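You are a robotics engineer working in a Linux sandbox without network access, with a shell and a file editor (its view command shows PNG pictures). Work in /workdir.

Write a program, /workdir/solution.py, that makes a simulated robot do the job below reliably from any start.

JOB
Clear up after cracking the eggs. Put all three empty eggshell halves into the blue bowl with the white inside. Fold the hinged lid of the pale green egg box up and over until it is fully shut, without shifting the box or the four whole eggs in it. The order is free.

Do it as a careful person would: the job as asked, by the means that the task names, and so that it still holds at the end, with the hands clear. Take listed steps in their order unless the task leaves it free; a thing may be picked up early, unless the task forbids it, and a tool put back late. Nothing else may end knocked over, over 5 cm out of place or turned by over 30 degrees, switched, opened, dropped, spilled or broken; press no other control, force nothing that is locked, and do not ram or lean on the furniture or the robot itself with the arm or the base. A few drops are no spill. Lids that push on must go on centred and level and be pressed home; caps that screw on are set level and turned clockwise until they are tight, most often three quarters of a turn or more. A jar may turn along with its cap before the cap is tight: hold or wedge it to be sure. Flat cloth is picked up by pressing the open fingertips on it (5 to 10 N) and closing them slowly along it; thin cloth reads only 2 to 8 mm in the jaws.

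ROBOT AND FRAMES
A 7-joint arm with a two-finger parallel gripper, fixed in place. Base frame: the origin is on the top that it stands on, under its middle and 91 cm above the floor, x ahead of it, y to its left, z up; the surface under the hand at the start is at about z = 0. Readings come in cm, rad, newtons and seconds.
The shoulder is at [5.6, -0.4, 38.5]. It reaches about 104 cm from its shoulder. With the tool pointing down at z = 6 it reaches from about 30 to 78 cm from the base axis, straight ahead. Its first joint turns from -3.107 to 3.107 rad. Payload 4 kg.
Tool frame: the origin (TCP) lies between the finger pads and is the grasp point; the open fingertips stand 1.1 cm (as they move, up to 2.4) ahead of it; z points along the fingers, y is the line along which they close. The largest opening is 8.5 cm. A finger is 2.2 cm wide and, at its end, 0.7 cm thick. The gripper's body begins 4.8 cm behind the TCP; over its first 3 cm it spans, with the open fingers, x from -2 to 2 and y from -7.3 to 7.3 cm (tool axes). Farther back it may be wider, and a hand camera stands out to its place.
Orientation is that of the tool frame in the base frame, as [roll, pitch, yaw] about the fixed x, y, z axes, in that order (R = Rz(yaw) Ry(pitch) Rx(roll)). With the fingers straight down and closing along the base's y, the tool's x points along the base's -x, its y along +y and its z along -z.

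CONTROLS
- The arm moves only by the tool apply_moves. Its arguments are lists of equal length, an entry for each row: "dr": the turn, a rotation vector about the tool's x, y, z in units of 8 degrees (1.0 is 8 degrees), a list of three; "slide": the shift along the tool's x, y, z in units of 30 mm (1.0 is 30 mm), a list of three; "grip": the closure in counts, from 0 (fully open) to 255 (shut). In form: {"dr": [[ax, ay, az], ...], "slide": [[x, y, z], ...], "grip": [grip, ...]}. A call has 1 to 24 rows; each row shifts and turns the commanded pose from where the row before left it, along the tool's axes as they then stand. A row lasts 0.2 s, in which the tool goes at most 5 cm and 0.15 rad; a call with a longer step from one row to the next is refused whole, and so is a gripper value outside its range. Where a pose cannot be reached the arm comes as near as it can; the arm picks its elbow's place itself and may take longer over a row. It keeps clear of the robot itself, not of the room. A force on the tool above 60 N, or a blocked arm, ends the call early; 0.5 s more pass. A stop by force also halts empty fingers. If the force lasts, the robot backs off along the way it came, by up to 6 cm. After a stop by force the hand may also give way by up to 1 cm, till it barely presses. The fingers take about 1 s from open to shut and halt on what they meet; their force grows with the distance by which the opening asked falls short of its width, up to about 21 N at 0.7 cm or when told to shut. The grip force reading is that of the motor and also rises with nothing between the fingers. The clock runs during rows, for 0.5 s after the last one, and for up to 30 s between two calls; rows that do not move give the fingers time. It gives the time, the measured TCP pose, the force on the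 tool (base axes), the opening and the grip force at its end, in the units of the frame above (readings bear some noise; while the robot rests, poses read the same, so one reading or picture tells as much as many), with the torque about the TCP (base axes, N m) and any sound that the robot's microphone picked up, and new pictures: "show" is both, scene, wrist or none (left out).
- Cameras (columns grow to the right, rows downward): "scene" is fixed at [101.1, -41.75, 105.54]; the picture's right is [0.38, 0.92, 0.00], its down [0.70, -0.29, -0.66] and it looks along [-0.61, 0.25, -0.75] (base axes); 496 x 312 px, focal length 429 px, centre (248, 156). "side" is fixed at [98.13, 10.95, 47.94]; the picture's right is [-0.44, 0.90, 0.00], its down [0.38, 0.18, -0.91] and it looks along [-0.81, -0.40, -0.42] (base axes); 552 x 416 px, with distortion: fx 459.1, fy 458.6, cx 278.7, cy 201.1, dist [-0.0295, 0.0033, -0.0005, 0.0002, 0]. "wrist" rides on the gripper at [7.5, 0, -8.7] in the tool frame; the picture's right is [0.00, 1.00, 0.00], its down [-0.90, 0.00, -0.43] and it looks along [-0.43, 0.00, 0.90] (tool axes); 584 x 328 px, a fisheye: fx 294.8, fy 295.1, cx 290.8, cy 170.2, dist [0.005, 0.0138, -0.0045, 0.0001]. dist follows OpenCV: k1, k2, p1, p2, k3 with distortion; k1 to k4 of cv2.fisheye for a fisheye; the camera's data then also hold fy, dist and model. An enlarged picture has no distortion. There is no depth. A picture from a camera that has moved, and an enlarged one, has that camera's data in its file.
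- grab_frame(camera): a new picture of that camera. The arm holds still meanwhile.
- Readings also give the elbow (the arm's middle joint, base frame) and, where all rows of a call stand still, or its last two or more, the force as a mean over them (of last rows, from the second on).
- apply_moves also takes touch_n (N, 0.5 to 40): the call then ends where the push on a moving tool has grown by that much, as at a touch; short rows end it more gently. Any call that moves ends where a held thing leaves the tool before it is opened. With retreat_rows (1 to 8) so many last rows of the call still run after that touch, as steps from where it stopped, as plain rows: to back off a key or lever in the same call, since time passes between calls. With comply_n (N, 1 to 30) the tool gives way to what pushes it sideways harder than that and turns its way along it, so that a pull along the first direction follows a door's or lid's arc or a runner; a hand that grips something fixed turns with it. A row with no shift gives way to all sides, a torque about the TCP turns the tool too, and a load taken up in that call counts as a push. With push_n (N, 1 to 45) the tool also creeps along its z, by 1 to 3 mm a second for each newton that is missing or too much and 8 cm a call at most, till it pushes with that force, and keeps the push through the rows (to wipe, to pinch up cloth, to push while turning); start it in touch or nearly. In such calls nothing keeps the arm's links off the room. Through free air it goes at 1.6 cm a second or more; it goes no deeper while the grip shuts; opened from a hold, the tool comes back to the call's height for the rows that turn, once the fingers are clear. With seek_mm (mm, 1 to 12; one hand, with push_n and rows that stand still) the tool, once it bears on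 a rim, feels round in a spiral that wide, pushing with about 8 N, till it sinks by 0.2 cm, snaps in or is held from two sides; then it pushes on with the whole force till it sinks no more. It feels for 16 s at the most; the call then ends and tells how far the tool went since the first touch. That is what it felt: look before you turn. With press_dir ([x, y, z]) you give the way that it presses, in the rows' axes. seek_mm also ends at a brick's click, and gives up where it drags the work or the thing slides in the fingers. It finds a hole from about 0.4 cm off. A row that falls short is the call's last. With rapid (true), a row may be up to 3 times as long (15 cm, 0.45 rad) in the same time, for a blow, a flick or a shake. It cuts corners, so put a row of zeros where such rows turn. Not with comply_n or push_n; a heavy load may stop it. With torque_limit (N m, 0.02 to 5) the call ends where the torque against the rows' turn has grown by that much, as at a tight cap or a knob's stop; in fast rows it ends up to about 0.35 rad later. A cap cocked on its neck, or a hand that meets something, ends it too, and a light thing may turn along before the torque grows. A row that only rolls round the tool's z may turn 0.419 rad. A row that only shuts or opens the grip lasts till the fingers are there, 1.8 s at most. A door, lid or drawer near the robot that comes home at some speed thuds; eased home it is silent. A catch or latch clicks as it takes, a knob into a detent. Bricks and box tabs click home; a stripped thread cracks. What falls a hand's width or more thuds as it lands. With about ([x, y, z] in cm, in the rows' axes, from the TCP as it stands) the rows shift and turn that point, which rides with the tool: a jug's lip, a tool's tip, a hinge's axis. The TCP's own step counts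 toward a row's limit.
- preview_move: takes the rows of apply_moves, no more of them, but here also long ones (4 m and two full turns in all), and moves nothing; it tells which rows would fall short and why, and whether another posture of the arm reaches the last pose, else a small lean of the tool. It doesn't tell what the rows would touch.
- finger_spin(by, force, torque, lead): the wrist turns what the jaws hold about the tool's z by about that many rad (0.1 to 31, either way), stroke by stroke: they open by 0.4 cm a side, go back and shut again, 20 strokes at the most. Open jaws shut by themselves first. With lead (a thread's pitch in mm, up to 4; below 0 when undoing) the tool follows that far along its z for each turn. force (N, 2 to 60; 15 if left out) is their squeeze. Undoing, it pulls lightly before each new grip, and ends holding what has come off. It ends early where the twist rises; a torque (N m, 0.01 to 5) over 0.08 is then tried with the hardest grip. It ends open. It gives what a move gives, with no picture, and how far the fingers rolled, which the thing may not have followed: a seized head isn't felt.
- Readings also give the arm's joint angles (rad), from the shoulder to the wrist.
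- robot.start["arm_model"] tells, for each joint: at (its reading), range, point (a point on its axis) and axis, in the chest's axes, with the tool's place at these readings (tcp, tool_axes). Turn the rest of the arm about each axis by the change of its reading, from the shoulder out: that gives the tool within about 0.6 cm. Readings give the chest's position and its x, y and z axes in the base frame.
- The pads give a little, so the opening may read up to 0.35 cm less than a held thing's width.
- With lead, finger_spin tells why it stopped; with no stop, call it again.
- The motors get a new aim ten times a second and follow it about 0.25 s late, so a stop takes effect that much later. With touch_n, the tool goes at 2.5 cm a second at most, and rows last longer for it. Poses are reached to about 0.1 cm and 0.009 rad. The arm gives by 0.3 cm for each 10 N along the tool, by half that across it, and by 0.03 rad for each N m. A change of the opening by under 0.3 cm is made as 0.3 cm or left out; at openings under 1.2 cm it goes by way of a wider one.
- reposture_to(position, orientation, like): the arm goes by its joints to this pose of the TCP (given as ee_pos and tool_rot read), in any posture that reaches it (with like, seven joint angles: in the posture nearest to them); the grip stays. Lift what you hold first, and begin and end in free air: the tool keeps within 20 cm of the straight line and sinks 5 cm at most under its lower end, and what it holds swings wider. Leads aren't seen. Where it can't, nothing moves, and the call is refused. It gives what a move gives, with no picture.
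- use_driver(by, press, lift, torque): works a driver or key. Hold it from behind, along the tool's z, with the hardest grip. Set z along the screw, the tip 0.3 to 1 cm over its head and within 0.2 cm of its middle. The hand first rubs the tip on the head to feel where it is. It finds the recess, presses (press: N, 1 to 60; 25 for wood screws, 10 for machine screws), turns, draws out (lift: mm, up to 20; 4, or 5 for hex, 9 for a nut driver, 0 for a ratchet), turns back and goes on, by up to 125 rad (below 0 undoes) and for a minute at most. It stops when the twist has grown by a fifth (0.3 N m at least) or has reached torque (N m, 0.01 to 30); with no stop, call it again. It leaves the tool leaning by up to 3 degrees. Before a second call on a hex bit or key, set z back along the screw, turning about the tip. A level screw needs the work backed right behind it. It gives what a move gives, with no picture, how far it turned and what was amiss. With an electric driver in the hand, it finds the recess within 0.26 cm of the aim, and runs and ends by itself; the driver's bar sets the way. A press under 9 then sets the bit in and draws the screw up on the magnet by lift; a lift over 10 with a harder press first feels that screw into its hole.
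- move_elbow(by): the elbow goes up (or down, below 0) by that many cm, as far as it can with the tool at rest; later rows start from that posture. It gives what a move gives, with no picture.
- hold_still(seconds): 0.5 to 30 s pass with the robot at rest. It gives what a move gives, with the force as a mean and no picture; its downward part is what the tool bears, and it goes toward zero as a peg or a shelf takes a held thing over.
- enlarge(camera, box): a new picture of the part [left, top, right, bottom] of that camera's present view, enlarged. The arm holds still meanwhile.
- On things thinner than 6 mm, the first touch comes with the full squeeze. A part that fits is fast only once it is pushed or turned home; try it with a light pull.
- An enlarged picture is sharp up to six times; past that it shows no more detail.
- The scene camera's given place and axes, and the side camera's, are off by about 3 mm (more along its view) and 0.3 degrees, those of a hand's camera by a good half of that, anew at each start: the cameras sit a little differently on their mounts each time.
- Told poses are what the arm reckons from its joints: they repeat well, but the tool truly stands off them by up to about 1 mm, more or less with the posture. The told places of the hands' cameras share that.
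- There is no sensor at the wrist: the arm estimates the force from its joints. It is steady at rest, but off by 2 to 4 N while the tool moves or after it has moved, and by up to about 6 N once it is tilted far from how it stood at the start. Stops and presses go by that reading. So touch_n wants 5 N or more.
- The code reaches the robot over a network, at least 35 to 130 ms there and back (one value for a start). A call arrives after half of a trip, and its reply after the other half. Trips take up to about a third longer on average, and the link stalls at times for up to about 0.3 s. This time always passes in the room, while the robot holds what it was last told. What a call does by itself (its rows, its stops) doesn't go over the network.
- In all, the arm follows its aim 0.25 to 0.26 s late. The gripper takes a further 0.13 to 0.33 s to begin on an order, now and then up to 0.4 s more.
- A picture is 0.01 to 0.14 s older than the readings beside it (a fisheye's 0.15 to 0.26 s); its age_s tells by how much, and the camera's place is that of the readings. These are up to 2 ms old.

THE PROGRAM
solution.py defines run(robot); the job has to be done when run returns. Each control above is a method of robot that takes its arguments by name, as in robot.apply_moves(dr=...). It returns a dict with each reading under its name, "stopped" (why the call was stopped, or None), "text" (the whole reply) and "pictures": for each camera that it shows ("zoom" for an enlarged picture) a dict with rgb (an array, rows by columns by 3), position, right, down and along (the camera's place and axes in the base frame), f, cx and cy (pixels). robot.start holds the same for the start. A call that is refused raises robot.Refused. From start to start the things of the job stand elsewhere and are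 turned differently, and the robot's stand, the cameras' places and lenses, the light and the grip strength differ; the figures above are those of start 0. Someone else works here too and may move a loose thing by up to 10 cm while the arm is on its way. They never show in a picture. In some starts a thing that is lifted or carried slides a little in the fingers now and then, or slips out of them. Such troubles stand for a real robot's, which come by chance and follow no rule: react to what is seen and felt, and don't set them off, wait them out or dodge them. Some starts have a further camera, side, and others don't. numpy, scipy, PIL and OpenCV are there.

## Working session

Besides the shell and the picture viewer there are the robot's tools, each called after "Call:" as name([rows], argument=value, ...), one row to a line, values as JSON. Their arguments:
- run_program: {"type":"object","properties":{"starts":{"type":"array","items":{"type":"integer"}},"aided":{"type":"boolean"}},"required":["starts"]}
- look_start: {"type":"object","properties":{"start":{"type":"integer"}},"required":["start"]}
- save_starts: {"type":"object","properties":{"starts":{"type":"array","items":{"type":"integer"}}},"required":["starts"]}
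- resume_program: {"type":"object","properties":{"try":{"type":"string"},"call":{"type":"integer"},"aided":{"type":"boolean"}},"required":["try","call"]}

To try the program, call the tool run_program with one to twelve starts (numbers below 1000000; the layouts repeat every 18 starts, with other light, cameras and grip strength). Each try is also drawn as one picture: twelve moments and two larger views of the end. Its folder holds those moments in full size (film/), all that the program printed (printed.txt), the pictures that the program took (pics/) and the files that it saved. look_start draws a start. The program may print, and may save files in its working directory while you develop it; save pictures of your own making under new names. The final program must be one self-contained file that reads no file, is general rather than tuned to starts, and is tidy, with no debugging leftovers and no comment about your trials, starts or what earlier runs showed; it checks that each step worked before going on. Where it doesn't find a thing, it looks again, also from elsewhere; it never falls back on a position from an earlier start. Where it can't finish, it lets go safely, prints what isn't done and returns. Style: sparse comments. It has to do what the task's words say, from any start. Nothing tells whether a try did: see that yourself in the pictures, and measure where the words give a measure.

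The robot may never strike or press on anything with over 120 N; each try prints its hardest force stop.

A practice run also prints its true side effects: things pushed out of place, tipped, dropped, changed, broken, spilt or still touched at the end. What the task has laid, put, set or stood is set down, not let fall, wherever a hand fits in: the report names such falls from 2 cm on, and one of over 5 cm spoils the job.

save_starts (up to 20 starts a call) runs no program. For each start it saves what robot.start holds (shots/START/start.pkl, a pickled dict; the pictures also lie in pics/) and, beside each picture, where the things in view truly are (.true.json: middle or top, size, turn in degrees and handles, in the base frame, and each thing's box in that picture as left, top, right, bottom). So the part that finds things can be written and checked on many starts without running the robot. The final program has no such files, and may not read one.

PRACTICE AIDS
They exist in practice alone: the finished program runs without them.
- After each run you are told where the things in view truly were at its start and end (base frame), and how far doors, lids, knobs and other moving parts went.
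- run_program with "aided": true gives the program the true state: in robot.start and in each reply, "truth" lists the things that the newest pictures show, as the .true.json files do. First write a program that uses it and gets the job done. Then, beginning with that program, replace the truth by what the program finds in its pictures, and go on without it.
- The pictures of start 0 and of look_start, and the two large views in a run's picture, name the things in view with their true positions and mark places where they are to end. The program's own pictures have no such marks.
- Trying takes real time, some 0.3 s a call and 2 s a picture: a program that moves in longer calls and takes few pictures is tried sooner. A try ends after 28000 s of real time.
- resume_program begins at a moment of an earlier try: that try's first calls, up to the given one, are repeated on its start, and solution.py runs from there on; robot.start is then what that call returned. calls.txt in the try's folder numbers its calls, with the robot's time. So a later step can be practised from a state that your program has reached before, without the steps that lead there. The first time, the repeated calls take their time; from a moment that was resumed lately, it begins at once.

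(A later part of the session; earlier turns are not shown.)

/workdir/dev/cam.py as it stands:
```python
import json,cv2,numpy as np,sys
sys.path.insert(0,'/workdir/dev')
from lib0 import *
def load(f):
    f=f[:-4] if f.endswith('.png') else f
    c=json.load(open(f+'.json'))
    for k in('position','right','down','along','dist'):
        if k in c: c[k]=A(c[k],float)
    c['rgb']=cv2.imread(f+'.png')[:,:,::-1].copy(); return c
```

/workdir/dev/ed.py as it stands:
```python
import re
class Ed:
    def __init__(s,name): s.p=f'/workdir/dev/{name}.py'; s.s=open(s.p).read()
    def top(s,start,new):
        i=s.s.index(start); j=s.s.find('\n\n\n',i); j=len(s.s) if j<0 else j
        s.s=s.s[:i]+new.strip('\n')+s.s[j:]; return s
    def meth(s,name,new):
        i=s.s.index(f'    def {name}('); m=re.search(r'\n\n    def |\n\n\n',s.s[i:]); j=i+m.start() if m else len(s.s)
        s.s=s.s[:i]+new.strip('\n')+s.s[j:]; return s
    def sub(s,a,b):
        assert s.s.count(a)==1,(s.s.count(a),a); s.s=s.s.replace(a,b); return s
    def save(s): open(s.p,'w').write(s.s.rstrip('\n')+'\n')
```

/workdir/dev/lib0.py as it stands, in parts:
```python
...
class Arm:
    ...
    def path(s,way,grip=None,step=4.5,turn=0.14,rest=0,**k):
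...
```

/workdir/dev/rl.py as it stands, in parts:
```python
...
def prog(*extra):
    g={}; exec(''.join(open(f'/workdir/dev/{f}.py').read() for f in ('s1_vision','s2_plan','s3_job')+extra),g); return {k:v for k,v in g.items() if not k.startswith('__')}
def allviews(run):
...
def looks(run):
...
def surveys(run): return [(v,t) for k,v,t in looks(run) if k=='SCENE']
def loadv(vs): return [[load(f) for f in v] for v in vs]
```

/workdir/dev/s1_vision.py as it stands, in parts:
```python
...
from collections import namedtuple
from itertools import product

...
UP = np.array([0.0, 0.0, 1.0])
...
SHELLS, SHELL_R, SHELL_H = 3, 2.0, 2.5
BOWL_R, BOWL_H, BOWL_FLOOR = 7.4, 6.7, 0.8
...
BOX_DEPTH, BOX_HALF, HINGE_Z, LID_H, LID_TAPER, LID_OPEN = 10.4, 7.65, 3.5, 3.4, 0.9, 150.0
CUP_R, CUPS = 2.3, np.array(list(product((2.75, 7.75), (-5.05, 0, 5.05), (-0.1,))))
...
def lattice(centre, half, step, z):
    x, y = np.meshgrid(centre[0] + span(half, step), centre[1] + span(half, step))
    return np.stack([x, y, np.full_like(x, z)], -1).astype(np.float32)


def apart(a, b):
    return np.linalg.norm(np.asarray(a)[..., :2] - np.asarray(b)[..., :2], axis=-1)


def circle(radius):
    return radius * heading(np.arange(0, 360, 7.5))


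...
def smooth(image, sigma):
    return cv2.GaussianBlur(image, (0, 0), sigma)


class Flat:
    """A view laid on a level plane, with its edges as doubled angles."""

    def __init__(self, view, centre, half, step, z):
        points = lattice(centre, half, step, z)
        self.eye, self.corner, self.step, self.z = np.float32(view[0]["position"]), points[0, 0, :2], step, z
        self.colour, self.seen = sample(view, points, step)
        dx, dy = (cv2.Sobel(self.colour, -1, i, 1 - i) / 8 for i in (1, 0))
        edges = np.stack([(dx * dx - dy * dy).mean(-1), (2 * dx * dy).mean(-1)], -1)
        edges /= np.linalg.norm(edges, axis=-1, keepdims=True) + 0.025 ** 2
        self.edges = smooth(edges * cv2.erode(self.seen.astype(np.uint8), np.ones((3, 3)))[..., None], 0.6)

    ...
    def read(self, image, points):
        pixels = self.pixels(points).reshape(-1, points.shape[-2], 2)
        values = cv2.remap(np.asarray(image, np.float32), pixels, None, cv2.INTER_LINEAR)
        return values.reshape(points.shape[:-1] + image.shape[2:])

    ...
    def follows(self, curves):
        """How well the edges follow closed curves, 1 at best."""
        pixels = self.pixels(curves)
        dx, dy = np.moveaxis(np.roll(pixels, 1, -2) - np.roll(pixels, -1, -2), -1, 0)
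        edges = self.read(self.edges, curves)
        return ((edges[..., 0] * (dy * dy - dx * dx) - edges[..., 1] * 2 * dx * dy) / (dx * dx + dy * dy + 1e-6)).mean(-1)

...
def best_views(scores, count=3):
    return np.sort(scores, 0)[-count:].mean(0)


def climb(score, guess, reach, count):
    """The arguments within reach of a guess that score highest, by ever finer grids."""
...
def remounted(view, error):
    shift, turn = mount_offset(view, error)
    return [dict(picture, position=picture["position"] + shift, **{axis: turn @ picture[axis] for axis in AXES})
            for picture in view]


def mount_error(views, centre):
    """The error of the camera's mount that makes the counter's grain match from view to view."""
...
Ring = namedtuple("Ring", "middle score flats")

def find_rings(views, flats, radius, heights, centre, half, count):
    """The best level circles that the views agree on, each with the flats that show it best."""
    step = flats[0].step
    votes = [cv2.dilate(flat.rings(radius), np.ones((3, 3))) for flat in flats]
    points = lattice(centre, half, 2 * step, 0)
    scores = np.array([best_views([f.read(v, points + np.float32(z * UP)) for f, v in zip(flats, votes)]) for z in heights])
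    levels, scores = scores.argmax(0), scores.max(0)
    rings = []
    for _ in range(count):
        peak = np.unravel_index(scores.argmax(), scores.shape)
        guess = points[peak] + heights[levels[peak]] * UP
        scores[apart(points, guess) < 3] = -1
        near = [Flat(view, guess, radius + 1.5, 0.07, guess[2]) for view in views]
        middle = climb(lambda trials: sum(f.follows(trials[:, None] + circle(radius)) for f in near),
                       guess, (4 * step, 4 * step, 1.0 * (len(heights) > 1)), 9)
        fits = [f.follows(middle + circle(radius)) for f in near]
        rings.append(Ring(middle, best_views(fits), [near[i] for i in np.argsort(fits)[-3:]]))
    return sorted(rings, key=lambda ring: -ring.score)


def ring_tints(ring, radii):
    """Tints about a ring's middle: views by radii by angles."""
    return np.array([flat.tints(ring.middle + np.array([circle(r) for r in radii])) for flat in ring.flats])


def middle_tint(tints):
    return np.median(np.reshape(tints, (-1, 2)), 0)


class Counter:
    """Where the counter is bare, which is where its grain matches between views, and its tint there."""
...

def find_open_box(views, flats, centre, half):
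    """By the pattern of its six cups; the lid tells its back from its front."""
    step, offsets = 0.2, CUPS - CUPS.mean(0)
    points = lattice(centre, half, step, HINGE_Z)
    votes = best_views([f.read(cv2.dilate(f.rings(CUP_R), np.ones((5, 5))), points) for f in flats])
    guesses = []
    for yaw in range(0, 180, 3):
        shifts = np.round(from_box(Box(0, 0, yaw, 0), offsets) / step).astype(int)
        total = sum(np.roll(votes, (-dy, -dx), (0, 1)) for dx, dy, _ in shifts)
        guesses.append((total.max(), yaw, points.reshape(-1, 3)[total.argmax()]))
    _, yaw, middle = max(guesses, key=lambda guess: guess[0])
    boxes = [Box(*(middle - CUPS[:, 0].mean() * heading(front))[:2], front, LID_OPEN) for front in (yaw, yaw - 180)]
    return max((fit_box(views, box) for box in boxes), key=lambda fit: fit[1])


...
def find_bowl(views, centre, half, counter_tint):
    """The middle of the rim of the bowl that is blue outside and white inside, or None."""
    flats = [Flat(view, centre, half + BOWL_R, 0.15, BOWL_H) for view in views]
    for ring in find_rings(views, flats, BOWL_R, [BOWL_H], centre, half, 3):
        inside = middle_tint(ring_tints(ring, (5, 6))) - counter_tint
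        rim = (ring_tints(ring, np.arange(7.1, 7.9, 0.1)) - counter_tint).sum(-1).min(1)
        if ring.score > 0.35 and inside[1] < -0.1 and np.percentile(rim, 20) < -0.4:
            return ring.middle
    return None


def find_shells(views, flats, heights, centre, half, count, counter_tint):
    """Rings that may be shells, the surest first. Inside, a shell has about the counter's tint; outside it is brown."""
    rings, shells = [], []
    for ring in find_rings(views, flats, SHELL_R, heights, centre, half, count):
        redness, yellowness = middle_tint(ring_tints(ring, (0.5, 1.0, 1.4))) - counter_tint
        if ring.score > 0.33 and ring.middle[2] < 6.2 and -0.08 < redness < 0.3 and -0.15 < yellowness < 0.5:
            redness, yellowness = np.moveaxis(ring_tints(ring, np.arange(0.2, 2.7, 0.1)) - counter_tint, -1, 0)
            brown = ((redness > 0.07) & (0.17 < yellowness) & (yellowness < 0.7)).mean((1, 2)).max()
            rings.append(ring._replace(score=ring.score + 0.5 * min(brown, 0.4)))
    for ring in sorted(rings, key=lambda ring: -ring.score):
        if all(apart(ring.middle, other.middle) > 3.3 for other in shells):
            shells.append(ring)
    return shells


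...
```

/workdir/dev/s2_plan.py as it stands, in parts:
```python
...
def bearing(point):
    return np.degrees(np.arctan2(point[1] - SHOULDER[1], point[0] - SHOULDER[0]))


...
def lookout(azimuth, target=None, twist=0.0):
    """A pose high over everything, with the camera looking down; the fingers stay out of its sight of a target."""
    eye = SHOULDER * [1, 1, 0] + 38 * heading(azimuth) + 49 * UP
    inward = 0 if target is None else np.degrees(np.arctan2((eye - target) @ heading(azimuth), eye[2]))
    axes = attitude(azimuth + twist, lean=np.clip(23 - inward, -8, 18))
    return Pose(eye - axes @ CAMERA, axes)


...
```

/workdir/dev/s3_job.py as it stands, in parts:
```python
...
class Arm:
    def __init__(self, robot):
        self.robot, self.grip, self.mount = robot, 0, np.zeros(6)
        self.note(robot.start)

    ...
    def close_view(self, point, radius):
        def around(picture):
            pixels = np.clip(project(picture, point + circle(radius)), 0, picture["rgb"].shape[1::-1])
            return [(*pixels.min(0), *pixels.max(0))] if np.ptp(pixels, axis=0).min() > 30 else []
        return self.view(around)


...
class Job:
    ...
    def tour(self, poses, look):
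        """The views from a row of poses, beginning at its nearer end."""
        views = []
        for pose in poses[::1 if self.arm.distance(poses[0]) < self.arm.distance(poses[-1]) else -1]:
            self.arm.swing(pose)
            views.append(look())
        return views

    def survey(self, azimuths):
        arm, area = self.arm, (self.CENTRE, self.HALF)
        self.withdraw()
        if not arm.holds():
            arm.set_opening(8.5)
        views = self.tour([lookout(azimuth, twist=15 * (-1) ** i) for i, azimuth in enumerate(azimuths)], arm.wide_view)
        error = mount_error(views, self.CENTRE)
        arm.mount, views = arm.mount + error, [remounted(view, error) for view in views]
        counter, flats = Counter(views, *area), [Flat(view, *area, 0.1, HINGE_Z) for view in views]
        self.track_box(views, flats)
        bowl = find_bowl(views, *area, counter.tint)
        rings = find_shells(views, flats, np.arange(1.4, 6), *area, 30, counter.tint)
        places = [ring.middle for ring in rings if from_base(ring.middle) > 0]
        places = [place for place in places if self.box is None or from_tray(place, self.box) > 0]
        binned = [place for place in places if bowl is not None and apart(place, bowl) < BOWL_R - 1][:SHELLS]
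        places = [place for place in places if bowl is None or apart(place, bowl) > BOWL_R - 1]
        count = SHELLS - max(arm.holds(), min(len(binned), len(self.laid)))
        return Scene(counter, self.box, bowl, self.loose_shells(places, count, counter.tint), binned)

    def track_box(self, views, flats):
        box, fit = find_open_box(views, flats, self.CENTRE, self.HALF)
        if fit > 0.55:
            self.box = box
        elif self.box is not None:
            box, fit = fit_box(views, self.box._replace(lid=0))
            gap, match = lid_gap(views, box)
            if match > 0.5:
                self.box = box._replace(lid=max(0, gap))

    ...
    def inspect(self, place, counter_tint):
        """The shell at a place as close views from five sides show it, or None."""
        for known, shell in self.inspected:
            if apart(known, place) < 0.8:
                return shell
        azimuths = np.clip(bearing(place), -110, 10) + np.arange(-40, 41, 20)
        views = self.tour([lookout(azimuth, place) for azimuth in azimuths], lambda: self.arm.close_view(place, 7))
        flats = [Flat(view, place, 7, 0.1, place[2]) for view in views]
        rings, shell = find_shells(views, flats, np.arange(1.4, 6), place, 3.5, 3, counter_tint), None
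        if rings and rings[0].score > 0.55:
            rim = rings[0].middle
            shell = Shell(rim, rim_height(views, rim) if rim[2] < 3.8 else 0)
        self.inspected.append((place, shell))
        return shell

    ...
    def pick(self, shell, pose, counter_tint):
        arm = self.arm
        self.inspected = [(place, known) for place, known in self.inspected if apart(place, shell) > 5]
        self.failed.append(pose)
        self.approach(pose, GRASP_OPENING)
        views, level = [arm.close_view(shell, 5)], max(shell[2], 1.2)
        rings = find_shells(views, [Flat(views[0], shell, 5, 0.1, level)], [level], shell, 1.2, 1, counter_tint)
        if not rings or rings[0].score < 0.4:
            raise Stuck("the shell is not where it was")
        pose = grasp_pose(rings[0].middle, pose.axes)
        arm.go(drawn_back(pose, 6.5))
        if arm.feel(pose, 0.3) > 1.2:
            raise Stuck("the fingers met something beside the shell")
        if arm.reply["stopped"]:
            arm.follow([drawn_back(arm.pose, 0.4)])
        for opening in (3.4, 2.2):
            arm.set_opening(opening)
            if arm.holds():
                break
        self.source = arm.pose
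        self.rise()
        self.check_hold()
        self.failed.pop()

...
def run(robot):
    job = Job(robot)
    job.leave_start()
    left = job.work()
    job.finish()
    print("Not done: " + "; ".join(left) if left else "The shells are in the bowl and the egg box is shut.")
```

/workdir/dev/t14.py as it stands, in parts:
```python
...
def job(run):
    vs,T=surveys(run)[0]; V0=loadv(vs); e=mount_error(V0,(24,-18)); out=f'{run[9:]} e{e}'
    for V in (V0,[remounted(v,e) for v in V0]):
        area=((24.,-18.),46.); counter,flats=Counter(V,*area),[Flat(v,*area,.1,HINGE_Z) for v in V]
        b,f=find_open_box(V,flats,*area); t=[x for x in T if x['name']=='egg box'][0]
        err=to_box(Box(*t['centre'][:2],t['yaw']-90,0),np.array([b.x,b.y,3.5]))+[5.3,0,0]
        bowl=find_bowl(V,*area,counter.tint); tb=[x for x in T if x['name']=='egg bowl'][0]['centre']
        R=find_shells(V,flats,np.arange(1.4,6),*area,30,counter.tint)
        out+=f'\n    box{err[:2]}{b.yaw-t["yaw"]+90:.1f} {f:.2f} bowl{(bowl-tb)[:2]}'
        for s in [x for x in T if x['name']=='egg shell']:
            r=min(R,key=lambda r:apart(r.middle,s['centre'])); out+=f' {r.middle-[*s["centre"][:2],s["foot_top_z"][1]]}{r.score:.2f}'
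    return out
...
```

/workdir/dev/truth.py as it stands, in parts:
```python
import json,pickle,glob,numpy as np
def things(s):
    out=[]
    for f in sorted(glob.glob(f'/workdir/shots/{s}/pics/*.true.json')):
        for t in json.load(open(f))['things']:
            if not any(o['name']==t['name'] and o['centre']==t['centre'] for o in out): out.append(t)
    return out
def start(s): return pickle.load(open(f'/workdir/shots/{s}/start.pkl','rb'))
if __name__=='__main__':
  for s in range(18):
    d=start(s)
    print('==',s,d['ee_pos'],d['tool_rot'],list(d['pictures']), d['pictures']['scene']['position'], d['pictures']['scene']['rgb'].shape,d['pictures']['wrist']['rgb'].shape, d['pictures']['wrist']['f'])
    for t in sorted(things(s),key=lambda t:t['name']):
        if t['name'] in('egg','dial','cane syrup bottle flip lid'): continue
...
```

```bash
cd /workdir/dev && cat > /tmp/edit5.py <<'EOF'
import sys; sys.path.insert(0,'/workdir/dev')
from ed import Ed
e=Ed('s1_vision')
e.sub("from itertools import product","from functools import cached_property\nfrom itertools import product")
e.sub('''"""A view laid on a level plane, with its edges as doubled angles."""''','''"""A view laid on a level plane."""''')
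e.sub('''        dx, dy = (cv2.Sobel(self.colour, -1, i, 1 - i) / 8 for i in (1, 0))
''','''
    @cached_property
    def edges(self):
        """Edges as vectors of twice their angle, about one long wherever there is contrast."""
        dx, dy = (cv2.Sobel(self.colour, -1, i, 1 - i) / 8 for i in (1, 0))
''')
e.sub("        self.edges = smooth(","        return smooth(")
e.top('def find_rings(','''
def ring_votes(views, radius, heights, centre, half, slack):
    """A lattice, and at each height over it how well the best views show a level circle."""
    step, votes = 0.1 if radius < 4 else 0.15, []
    points = lattice(centre, half, 2 * step, 0)
    for view in views:
        flat = Flat(view, centre, half + radius + 1, step, np.mean(heights))
        image = cv2.dilate(flat.rings(radius), np.ones((slack, slack)))
        votes.append([flat.read(image, points + np.float32(z * UP)) for z in heights])
    return points, np.array([best_views(level) for level in zip(*votes)])


def find_rings(views, radius, heights, centre, half, count):
    """The best level circles that the views agree on, each with the flats that show it best."""
    points, votes = ring_votes(views, radius, heights, centre, half, 3)
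    levels, scores = votes.argmax(0), votes.max(0)
    for _ in range(count):
        peak = np.unravel_index(scores.argmax(), scores.shape)
        guess = points[peak] + heights[levels[peak]] * UP
        scores[apart(points, guess) < 3] = -1
        near = [Flat(view, guess, radius + 1.5, 0.07, guess[2]) for view in views]
        middle = climb(lambda trials: sum(flat.follows(trials[:, None] + circle(radius)) for flat in near),
                       guess, (0.45, 0.45, 1.0 * (len(heights) > 1)), 9)
        fits = [flat.follows(middle + circle(radius)) for flat in near]
        yield Ring(middle, best_views(fits), [near[i] for i in np.argsort(fits)[-3:]])
''')
e.sub("def find_open_box(views, flats, centre, half):","def find_open_box(views, centre, half):")
e.sub('''    step, offsets = 0.2, CUPS - CUPS.mean(0)
    points = lattice(centre, half, step, HINGE_Z)
    votes = best_views([f.read(cv2.dilate(f.rings(CUP_R), np.ones((5, 5))), points) for f in flats])
    guesses = []
''','''    points, (votes,) = ring_votes(views, CUP_R, [HINGE_Z], centre, half, 5)
    step, offsets, guesses = apart(points[0, 0], points[0, 1]), CUPS - CUPS.mean(0), []
''')
e.sub('''    flats = [Flat(view, centre, half + BOWL_R, 0.15, BOWL_H) for view in views]
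    for ring in find_rings(views, flats, BOWL_R,''','''    for ring in find_rings(views, BOWL_R,''')
e.sub("def find_shells(views, flats, heights,","def find_shells(views, heights,")
e.sub("find_rings(views, flats, SHELL_R,","find_rings(views, SHELL_R,")
e.save()
e=Ed('s3_job')
e.sub("self.robot, self.grip, self.mount = robot, 0, np.zeros(6)","self.robot, self.grip, self.mount = robot, 0, np.zeros(6)")
e.sub('''        views = self.tour([lookout(azimuth, twist=15 * (-1) ** i) for i, azimuth in enumerate(azimuths)], arm.wide_view)
        error = mount_error(views, self.CENTRE)
        arm.mount, views = arm.mount + error, [remounted(view, error) for view in views]
        counter, flats = Counter(views, *area), [Flat(view, *area, 0.1, HINGE_Z) for view in views]
        self.track_box(views, flats)
''','''        twist = 0 if arm.mount.any() else 15
        views = self.tour([lookout(azimuth, twist=twist * (-1) ** i) for i, azimuth in enumerate(azimuths)], arm.wide_view)
        if twist:
            arm.mount = mount_error(views, self.CENTRE)
            views = [remounted(view, arm.mount) for view in views]
        counter = Counter(views, *area)
        self.track_box(views)
''')
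e.sub("find_shells(views, flats, np.arange(1.4, 6), *area","find_shells(views, np.arange(1.4, 6), *area")
e.sub("def track_box(self, views, flats):","def track_box(self, views):")
e.sub("find_open_box(views, flats,","find_open_box(views,")
e.sub("        flats = [Flat(view, place, 7, 0.1, place[2]) for view in views]\n","")
e.sub("find_shells(views, flats, np.arange(1.4, 6), place","find_shells(views, np.arange(1.4, 6), place")
e.sub('''        views, level = [arm.close_view(shell, 5)], max(shell[2], 1.2)
        rings = find_shells(views, [Flat(views[0], shell, 5, 0.1, level)], [level], shell, 1.2, 1, counter_tint)
''','''        rings = find_shells([arm.close_view(shell, 5)], [max(shell[2], 1.2)], shell, 1.2, 1, counter_tint)
''')
e.save()
EOF
python3 /tmp/edit5.py; sed -i "s/^flats=.*//; s/V,flats,/V,/; s/^e=mount_error(V,area\[0\]);/e=mount_error(V,area[0]); V=[remounted(v,e) for v in V];/; s/^find_open_box(V,\*area)/print(find_open_box(V,*area))/; s/^find_bowl(V,\*area,c.tint)/print(find_bowl(V,*area,c.tint))/; s/^find_shells(V,\(.*\)c.tint)/print([(r.middle,round(r.score,2)) for r in find_shells(V,\1c.tint)])/" t16.py; python3 t16.py; cat > t17.py <<'EOF'
from rl import *
import cv2
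globals().update(prog())
V=loadv(surveys('025_start2000')[1][0]); e=mount_error(V,(24,-18)); V=[remounted(v,e) for v in V]
out=[]
for v in V[3:7]:
    f=Flat(v,(28,-45),16,.1,14.5); im=np.clip((np.exp(f.colour)-8)*1.3,0,255).astype(np.uint8); out.append(im[::-1])
cv2.imwrite('v.png',np.hstack(out)[...,::-1])
EOF
python3 t17.py; python3 -c "
import truth
for t in truth.things(0)+truth.things(1):
    if any(k in t['name'] for k in ('jug','bottle','roll','timer','ladle')): print(t['name'],t['centre'],t.get('size'),t.get('yaw'))"
```

```text
import 92 93 0.5s
pics 123 123 0.8s
[(328, 584, 3), (584, 584, 3), (584, 584, 3), (584, 584, 3)]
mount 254 125 6.5s
counter 254 192 7.0s
(Box(x=np.float64(45.629999237060545), y=np.float64(-23.97), yaw=np.float64(0.0), lid=150.0), np.float32(0.80661935))
box 270 189 10.9s
[ 20.3  -23.35   6.7 ]
bowl 270 207 12.3s
[(array([51.88, -6.51,  5.25]), np.float64(0.87)), (array([ 48.42, -23.92,   3.84]), np.float64(0.87)), (array([ 48.33, -28.95,   4.06]), np.float64(0.83)), (array([ 53.51, -23.95,   3.59]), np.float64(0.83)), (array([35.49, -5.55,  2.86]), np.float64(0.8)), (array([24.18,  0.33,  2.61]), np.float64(0.8)), (array([ 53.37, -28.92,   3.8 ]), np.float64(0.77)), (array([47.52, 26.19,  0.74]), np.float64(0.41)), (array([ 22.17, -54.62,   2.21]), np.float64(0.38))]
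shells 284 201 18.2s
cane syrup bottle flip lid [20.5, -42.0, 17.1] None None
measuring jug [34.0, -45.0, 7.3] [17.3, 12.0, 14.5] 20.0
cane syrup bottle [20.5, -42.0, 8.3] [7.2, 4.6, 16.6] -100.0
kitchen roll [24.0, -59.0, 11.5] [11.2, 11.2, 23.0] 180.0
kitchen timer [52.0, -42.0, 1.7] [6.2, 6.2, 3.4] -150.0
cane syrup bottle flip lid [20.4, -47.0, 17.1] None None
cane syrup bottle [20.5, -47.0, 8.3] [7.2, 4.6, 16.6] -100.0
kitchen roll [24.0, -64.0, 11.5] [11.2, 11.2, 23.0] 180.0
measuring jug [34.0, -50.0, 7.3] [17.3, 12.0, 14.5] 20.0
```

View /workdir/dev/v.png

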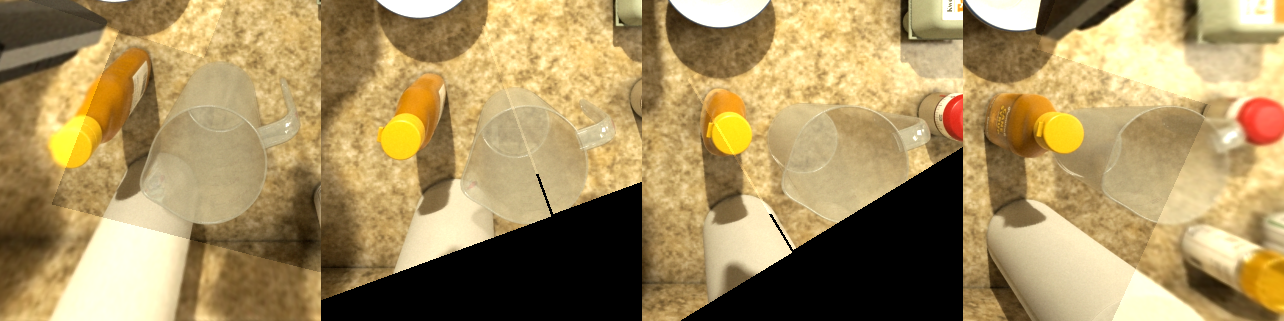

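```bash
cd /workdir/dev
cat > t18.py <<'EOF'
from rl import *
from multiprocessing import Pool
globals().update(prog())
def job(run):
    S=surveys(run); V=loadv(S[0][0]); e=mount_error(V,(24,-18)); out=run[4:]
    for k in (0,1)[:len(S)]:
        V=[remounted(v,e) for v in loadv(S[k][0])]
        for r,h in ((5.9,14.5),(1.9,17.6)):
            R=list(find_rings(V,r,[h-.5,h+.5] if k==0 else [h],(24,-18),46,2))
            out+=f' | {R[0].middle}{R[0].score:.2f}/{R[1].score:.2f}'
    return out
if __name__=='__main__':
    np.set_printoptions(precision=1)
    for o in Pool(2).map(job,['022_start37','022_start42','022_start43','022_start46','023_start1012','023_start1021','025_start2000','025_start3001','025_start654323','025_start123457']): print(o)
EOF
python3 t18.py
```

```text
start37 | [ 32.6 -50.9  14.5]0.46/0.42 | [ 20.4 -47.2  17.5]0.78/0.43 | [ 32.5 -50.9  14.5]0.46/0.32 | [ 20.4 -47.2  17.6]0.76/0.29
start42 | [ 27.8 -45.5  14.4]0.57/0.37 | [ 15.7 -41.9  17.4]0.78/0.43 | [ 27.7 -45.4  14.5]0.57/0.35 | [ 15.8 -41.8  17.6]0.79/0.38
start43 | [50.1  9.8 14.2]0.37/0.36 | [-15.5 -44.5  17.5]0.76/0.49 | [50.   9.7 14.5]0.35/0.31 | [-15.4 -44.4  17.6]0.74/0.28
start46 | [ 32.4 -50.7  14.4]0.48/0.25 | [ 20.3 -47.   17.5]0.75/0.41 | [ 32.3 -50.7  14.5]0.45/0.30 | [ 20.3 -46.9  17.6]0.67/0.28
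start1012 | [ -5.7 -51.9  14.7]0.60/0.36 | [-11.8 -40.6  17.6]0.77/0.46 | [ -5.8 -52.   14.5]0.58/0.38 | [-11.8 -40.6  17.6]0.74/0.31
start1021 | [ 27.3 -50.2  14.3]0.47/0.36 | [ 15.3 -46.6  17.2]0.75/0.40 | [ 27.3 -50.1  14.5]0.44/0.35 | [ 15.4 -46.3  17.6]0.68/0.34
start2000 | [ 32.7 -45.6  14.3]0.51/0.41 | [ 20.5 -41.9  17.4]0.75/0.37 | [ 32.6 -45.5  14.5]0.51/0.33 | [ 20.5 -41.8  17.6]0.68/0.36
start3001 | [ 27.8 -50.3  14.4]0.48/0.37 | [ 15.8 -46.8  17.4]0.77/0.45 | [ 27.8 -50.3  14.5]0.47/0.38 | [ 15.8 -46.6  17.6]0.73/0.34
start654323 | [ 32.6 -45.5  14.4]0.51/0.36 | [ 20.4 -41.9  17.4]0.79/0.38 | [ 32.6 -45.5  14.5]0.50/0.32 | [ 20.4 -41.8  17.6]0.73/0.34
start123457 | [ 27.4 -50.8  14.5]0.46/0.30 | [ 15.3 -47.1  17.4]0.79/0.38 | [ 27.4 -50.8  14.5]0.45/0.34 | [ 15.2 -47.   17.6]0.75/0.27
```

```bash
cd /workdir/dev && cat > t19.py <<'EOF'
from rl import *
import cv2
globals().update(prog())
S=surveys('023_start1021'); e=mount_error(loadv(S[0][0]),(24,-18)); print(len(S))
out=[]
for k in (4,6):
    V=[remounted(v,e) for v in loadv(S[k][0])]; c=Counter(V,(24,-18),46)
    P=np.array([17.9,-19.7,1.5]); V=sorted(V,key=lambda v:bearing(v[0]['position'])); print([round(bearing(v[0]['position'])) for v in V])
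    out.append(np.hstack([np.clip((np.exp(Flat(v,P,5,.0625,2.).colour)-8)*1.6,0,255).astype(np.uint8)[::-1] for v in V[-8:]]))
    for r in find_rings(V,2.,np.arange(1.4,6),P,2.5,2):
        t=middle_tint(ring_tints(r,(.5,1,1.4)))-c.tint; a=ring_tints(r,np.arange(.2,2.7,.1))-c.tint
        print(r.middle,r.score,t,((a[...,0]>.07)&(a[...,1]>.17)&(a[...,1]<.7)).mean((1,2)))
cv2.imwrite('v.png',np.vstack(out)[...,::-1])
EOF
python3 t19.py; grep -A12 "^5[0-9][0-9] .*PIC" ../runs/023_start1021/log.txt | grep -E "find_shells|inspect" | sed 's/  */ /g' | cut -c1-300 | tail -4
```

```text
8
[-112, -93, -74, -55, -36, -17, 2, 21]
[ 18.2  -18.97   1.89] 0.28857794 [-0.02 -0.01] [0.   0.01 0.  ]
[ 19.57 -22.2    1.37] 0.24507578 [-0.02 -0.09] [0. 0. 0.]
[-141, -122, -103, -84, -65, -46, -27, -8, 11, 30, 49]
[ 17.56 -18.88   0.71] 0.35616526 [-0.03 -0.02] [0. 0. 0.]
[ 15.09 -21.21   5.84] 0.24146552 [-0.04 -0.1 ] [0. 0. 0.]
 = find_shells [R[26.39 -5.64 3.09]0.83]
 = find_shells [R[ 18.48 -27.14 3.59]0.85 R[ 15.16 -24.36 2.76]0.70 R[16.04 7.44 0.55]0.41]
 = inspect None
```

View /workdir/dev/v.png

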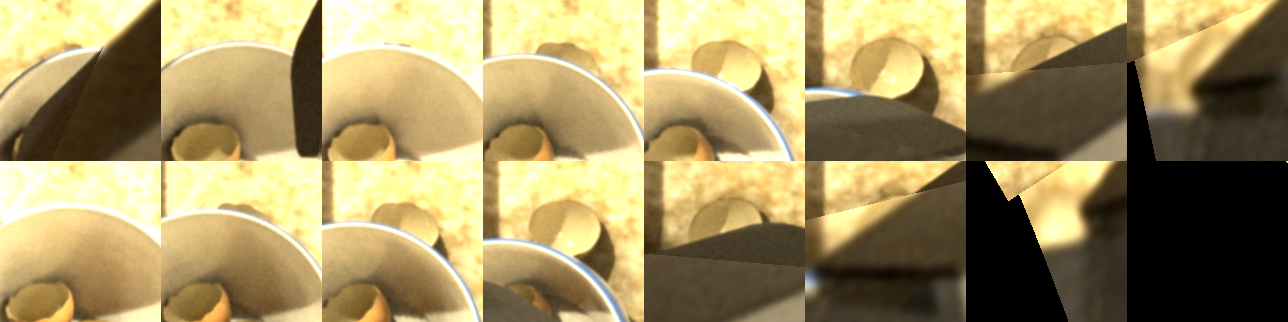

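```bash
cd /workdir/dev && cat > t20.py <<'EOF'
from rl import *
from multiprocessing import Pool
globals().update(prog())
def job(run):
    L=looks(run); e=mount_error(loadv(L[0][1]),(24,-18)); out=[]; ct=None
    for kind,vs,T in L:
        if kind=='SCENE' and ct is None: ct=Counter([remounted(v,e) for v in loadv(vs)],(24,-18),46).tint
        if kind=='find_shells' and len(vs)==5:
            V=[remounted(v,e) for v in loadv(vs)]; z=V[2][-1]; d=np.array(z['along']); c=np.array(z['position'])+d*(2.2-z['position'][2])/d[2]
            sh=[t for t in T if t['name']=='egg shell' and apart(t['centre'],c)<4.5]
            if sh and sh[0]['tilt']<5: continue
            best=None
            for r in find_rings(V,2.,np.arange(1.4,6),c,4,3):
                t=middle_tint(ring_tints(r,(.5,1,1.4)))-ct; a=ring_tints(r,np.arange(.2,2.7,.1))-ct
                b=((a[...,0]>.07)&(a[...,1]>.17)&(a[...,1]<.7)).mean((1,2))
                ok=r.middle[2]<6.2 and -.08<t[0]<.3 and -.15<t[1]<.5
                s=r.score+.5*min(b.max(),.4)
                if ok and (best is None or s>best[0]): best=(s,r,t,b)
            if best: s,r,t,b=best; out.append(f"{run[9:]} {'T%3d d%.1f'%(sh[0]['tilt'],apart(sh[0]['centre'],r.middle)) if sh else 'F        '} {r.middle} s{r.score:.2f} b{b.max():.2f} = {s:.2f} t{t}")
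    return out
if __name__=='__main__':
    R=sum(Pool(2).map(job,[os.path.basename(d) for d in sorted(glob.glob('/workdir/runs/023_*'))]),[])
    for o in sorted(R,key=lambda o:o[5]): print(o)
EOF
python3 t20.py
```

```text
1010 F         [40.15  8.25  0.1 ] s0.33 b0.04 = 0.35 t[-0.02 -0.  ]
1012 F         [ 31.08 -18.31   0.85] s0.61 b0.15 = 0.69 t[0.05 0.04]
1012 F         [34.37  2.45  2.09] s0.22 b0.03 = 0.24 t[-0.03 -0.01]
1012 F         [ 31.12 -18.31   0.85] s0.59 b0.14 = 0.66 t[-0.02 -0.02]
1015 F         [ 17.96 -25.98   2.85] s0.75 b0.05 = 0.77 t[-0.    0.01]
1015 F         [ 34.06 -22.35  -0.15] s0.33 b0.04 = 0.35 t[-0.01  0.01]
1015 F         [33.47  0.54 -0.15] s0.34 b0.00 = 0.34 t[-0.04 -0.06]
1016 F         [39.72 -2.03  2.9 ] s0.23 b0.04 = 0.25 t[-0.01 -0.  ]
1016 F         [ 17.99 -29.22   1.01] s0.21 b0.33 = 0.38 t[0.09 0.1 ]
1016 F         [ 31.15 -11.78   5.  ] s0.18 b0.09 = 0.23 t[-0.02 -0.04]
1016 F         [ 40.27 -13.2    1.59] s0.56 b0.28 = 0.70 t[-0.03  0.01]
1016 F         [40.25  8.13  0.14] s0.31 b0.04 = 0.33 t[-0.01  0.01]
1016 F         [17.05  4.18  4.3 ] s0.22 b0.01 = 0.22 t[-0.03 -0.03]
1019 F         [ 32.31 -10.35   0.27] s0.62 b0.01 = 0.63 t[0.03 0.05]
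1019 F         [ 14.71 -28.54   1.04] s0.19 b0.16 = 0.27 t[-0.    0.02]
1019 F         [ 19.79 -26.2    0.9 ] s0.24 b0.07 = 0.27 t[0.03 0.02]
1019 F         [ 16.45 -30.29   0.26] s0.26 b0.00 = 0.26 t[-0.03 -0.04]
1019 F         [ 19.74 -26.26   0.71] s0.24 b0.07 = 0.28 t[0.04 0.01]
1019 F         [ 19.73 -26.59   0.91] s0.23 b0.07 = 0.27 t[0.04 0.02]
1019 F         [39.67  7.87  0.16] s0.34 b0.03 = 0.35 t[-0.03 -0.02]
1019 F         [39.68  7.86  0.14] s0.35 b0.03 = 0.36 t[-0.03 -0.01]
1020 F         [39.73 -6.1   1.19] s0.22 b0.03 = 0.23 t[-0.01 -0.01]
1020 F         [17.23  4.14  4.15] s0.22 b0.00 = 0.22 t[-0.02 -0.02]
1021 F         [ 37.62 -12.72   2.04] s0.28 b0.10 = 0.33 t[ 0.14 -0.11]
1021 F         [14.65  0.45  0.49] s0.32 b0.00 = 0.32 t[-0.02 -0.01]
1021 F         [34.36  2.57  0.16] s0.21 b0.00 = 0.21 t[-0.02 -0.01]
1021 F         [ 15.87 -24.83   4.15] s0.26 b0.07 = 0.30 t[0.03 0.09]
1021 F         [ 15.32 -27.24   4.4 ] s0.17 b0.08 = 0.21 t[-0.02 -0.1 ]
1021 F         [14.7   0.46  0.59] s0.31 b0.00 = 0.31 t[-0.02 -0.  ]
1021 F         [  7.46 -29.56   4.65] s0.18 b0.39 = 0.38 t[0.07 0.12]
1021 F         [34.4   3.24 -0.15] s0.22 b0.01 = 0.23 t[-0.02 -0.01]
1021 F         [ 17.75 -19.01   1.45] s0.40 b0.00 = 0.40 t[-0.02 -0.03]
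1021 F         [14.68  0.46  0.47] s0.30 b0.00 = 0.30 t[-0.02 -0.  ]
1021 F         [34.49  3.16  0.34] s0.25 b0.00 = 0.25 t[-0.02 -0.  ]
1021 F         [ 15.23 -27.16   4.71] s0.20 b0.15 = 0.28 t[-0.01 -0.1 ]
1022 F         [39.34 -2.7   3.76] s0.29 b0.01 = 0.30 t[-0.03 -0.03]
1022 F         [17.76  6.54  2.95] s0.68 b0.05 = 0.70 t[-0.03 -0.01]
1022 F         [40.13  8.03  0.04] s0.31 b0.04 = 0.33 t[-0.03 -0.02]
1022 F         [ 16.78 -29.87   1.69] s0.23 b0.40 = 0.43 t[0.06 0.08]
1022 F         [40.15  8.02  0.04] s0.31 b0.03 = 0.32 t[-0.03 -0.02]
1010 T 35 d0.4 [24.62 -4.62  1.9 ] s0.59 b0.11 = 0.65 t[0.03 0.12]
1010 T 56 d0.8 [20.71  5.63  1.45] s0.59 b0.09 = 0.63 t[-0.05 -0.02]
1012 T 56 d0.6 [21.81 -4.8   1.05] s0.55 b0.23 = 0.66 t[-0.02 -0.  ]
1015 T180 d0.2 [ 13.76 -14.47   0.59] s0.61 b0.38 = 0.80 t[0.07 0.15]
1015 T 56 d0.7 [ 13.24 -26.01   2.  ] s0.62 b0.51 = 0.82 t[0.08 0.21]
1019 T 57 d0.5 [ 23.62 -30.99   1.96] s0.60 b0.72 = 0.80 t[0.1  0.25]
1020 T 57 d0.6 [ 29.14 -13.4    1.69] s0.50 b0.50 = 0.70 t[0.01 0.03]
1020 T 80 d0.9 [ 27.07 -17.46   1.54] s0.48 b0.39 = 0.68 t[0.11 0.16]
1021 T 57 d7.3 [26.15 -5.74  3.  ] s0.83 b0.06 = 0.86 t[0.03 0.09]
1021 T 40 d0.7 [ 17.78 -18.96   1.49] s0.33 b0.00 = 0.33 t[-0.02 -0.03]
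1022 T 35 d5.4 [18.86 -9.7   2.86] s0.77 b0.05 = 0.79 t[0.02 0.08]
1022 T 57 d0.5 [ 33.2  -12.52   1.77] s0.53 b0.17 = 0.61 t[0.01 0.03]
```

```bash
cd /workdir; ls; ls dev; wc -l dev/s*.py
```

```text
__pycache__
dev
pics
runs
shots
solution.py
start0
cam.py
e1.py
e2.py
e3.py
e4.py
e5.py
e6.py
e7.py
e8.py
e9.py
ed.py
lg.sh
lib0.py
m_scene0.png
m_scene1.png
m_scene2.png
m_side0.png
m_side1.png
m_side2.png
m_wrist0.png
m_wrist1.png
m_wrist2.png
mk.sh
mont.py
p1.py
p2.py
p3.py
rl.py
s1_vision.py
s2_plan.py
s3_job.py
s3_old.py
s9_debug.py
t1.py
t10.py
t11.py
t12.py
t13.py
t14.py
t15.py
t16.py
t17.py
t18.py
t19.py
t2.py
t20.py
t3.py
t4.py
t5.py
t6.py
t7.py
t8.py
t9.py
t9b.py
t9c.py
truth.py
v.png
  343 dev/s1_vision.py
  214 dev/s2_plan.py
  329 dev/s3_job.py
  213 dev/s3_old.py
   49 dev/s9_debug.py
 1148 total
```

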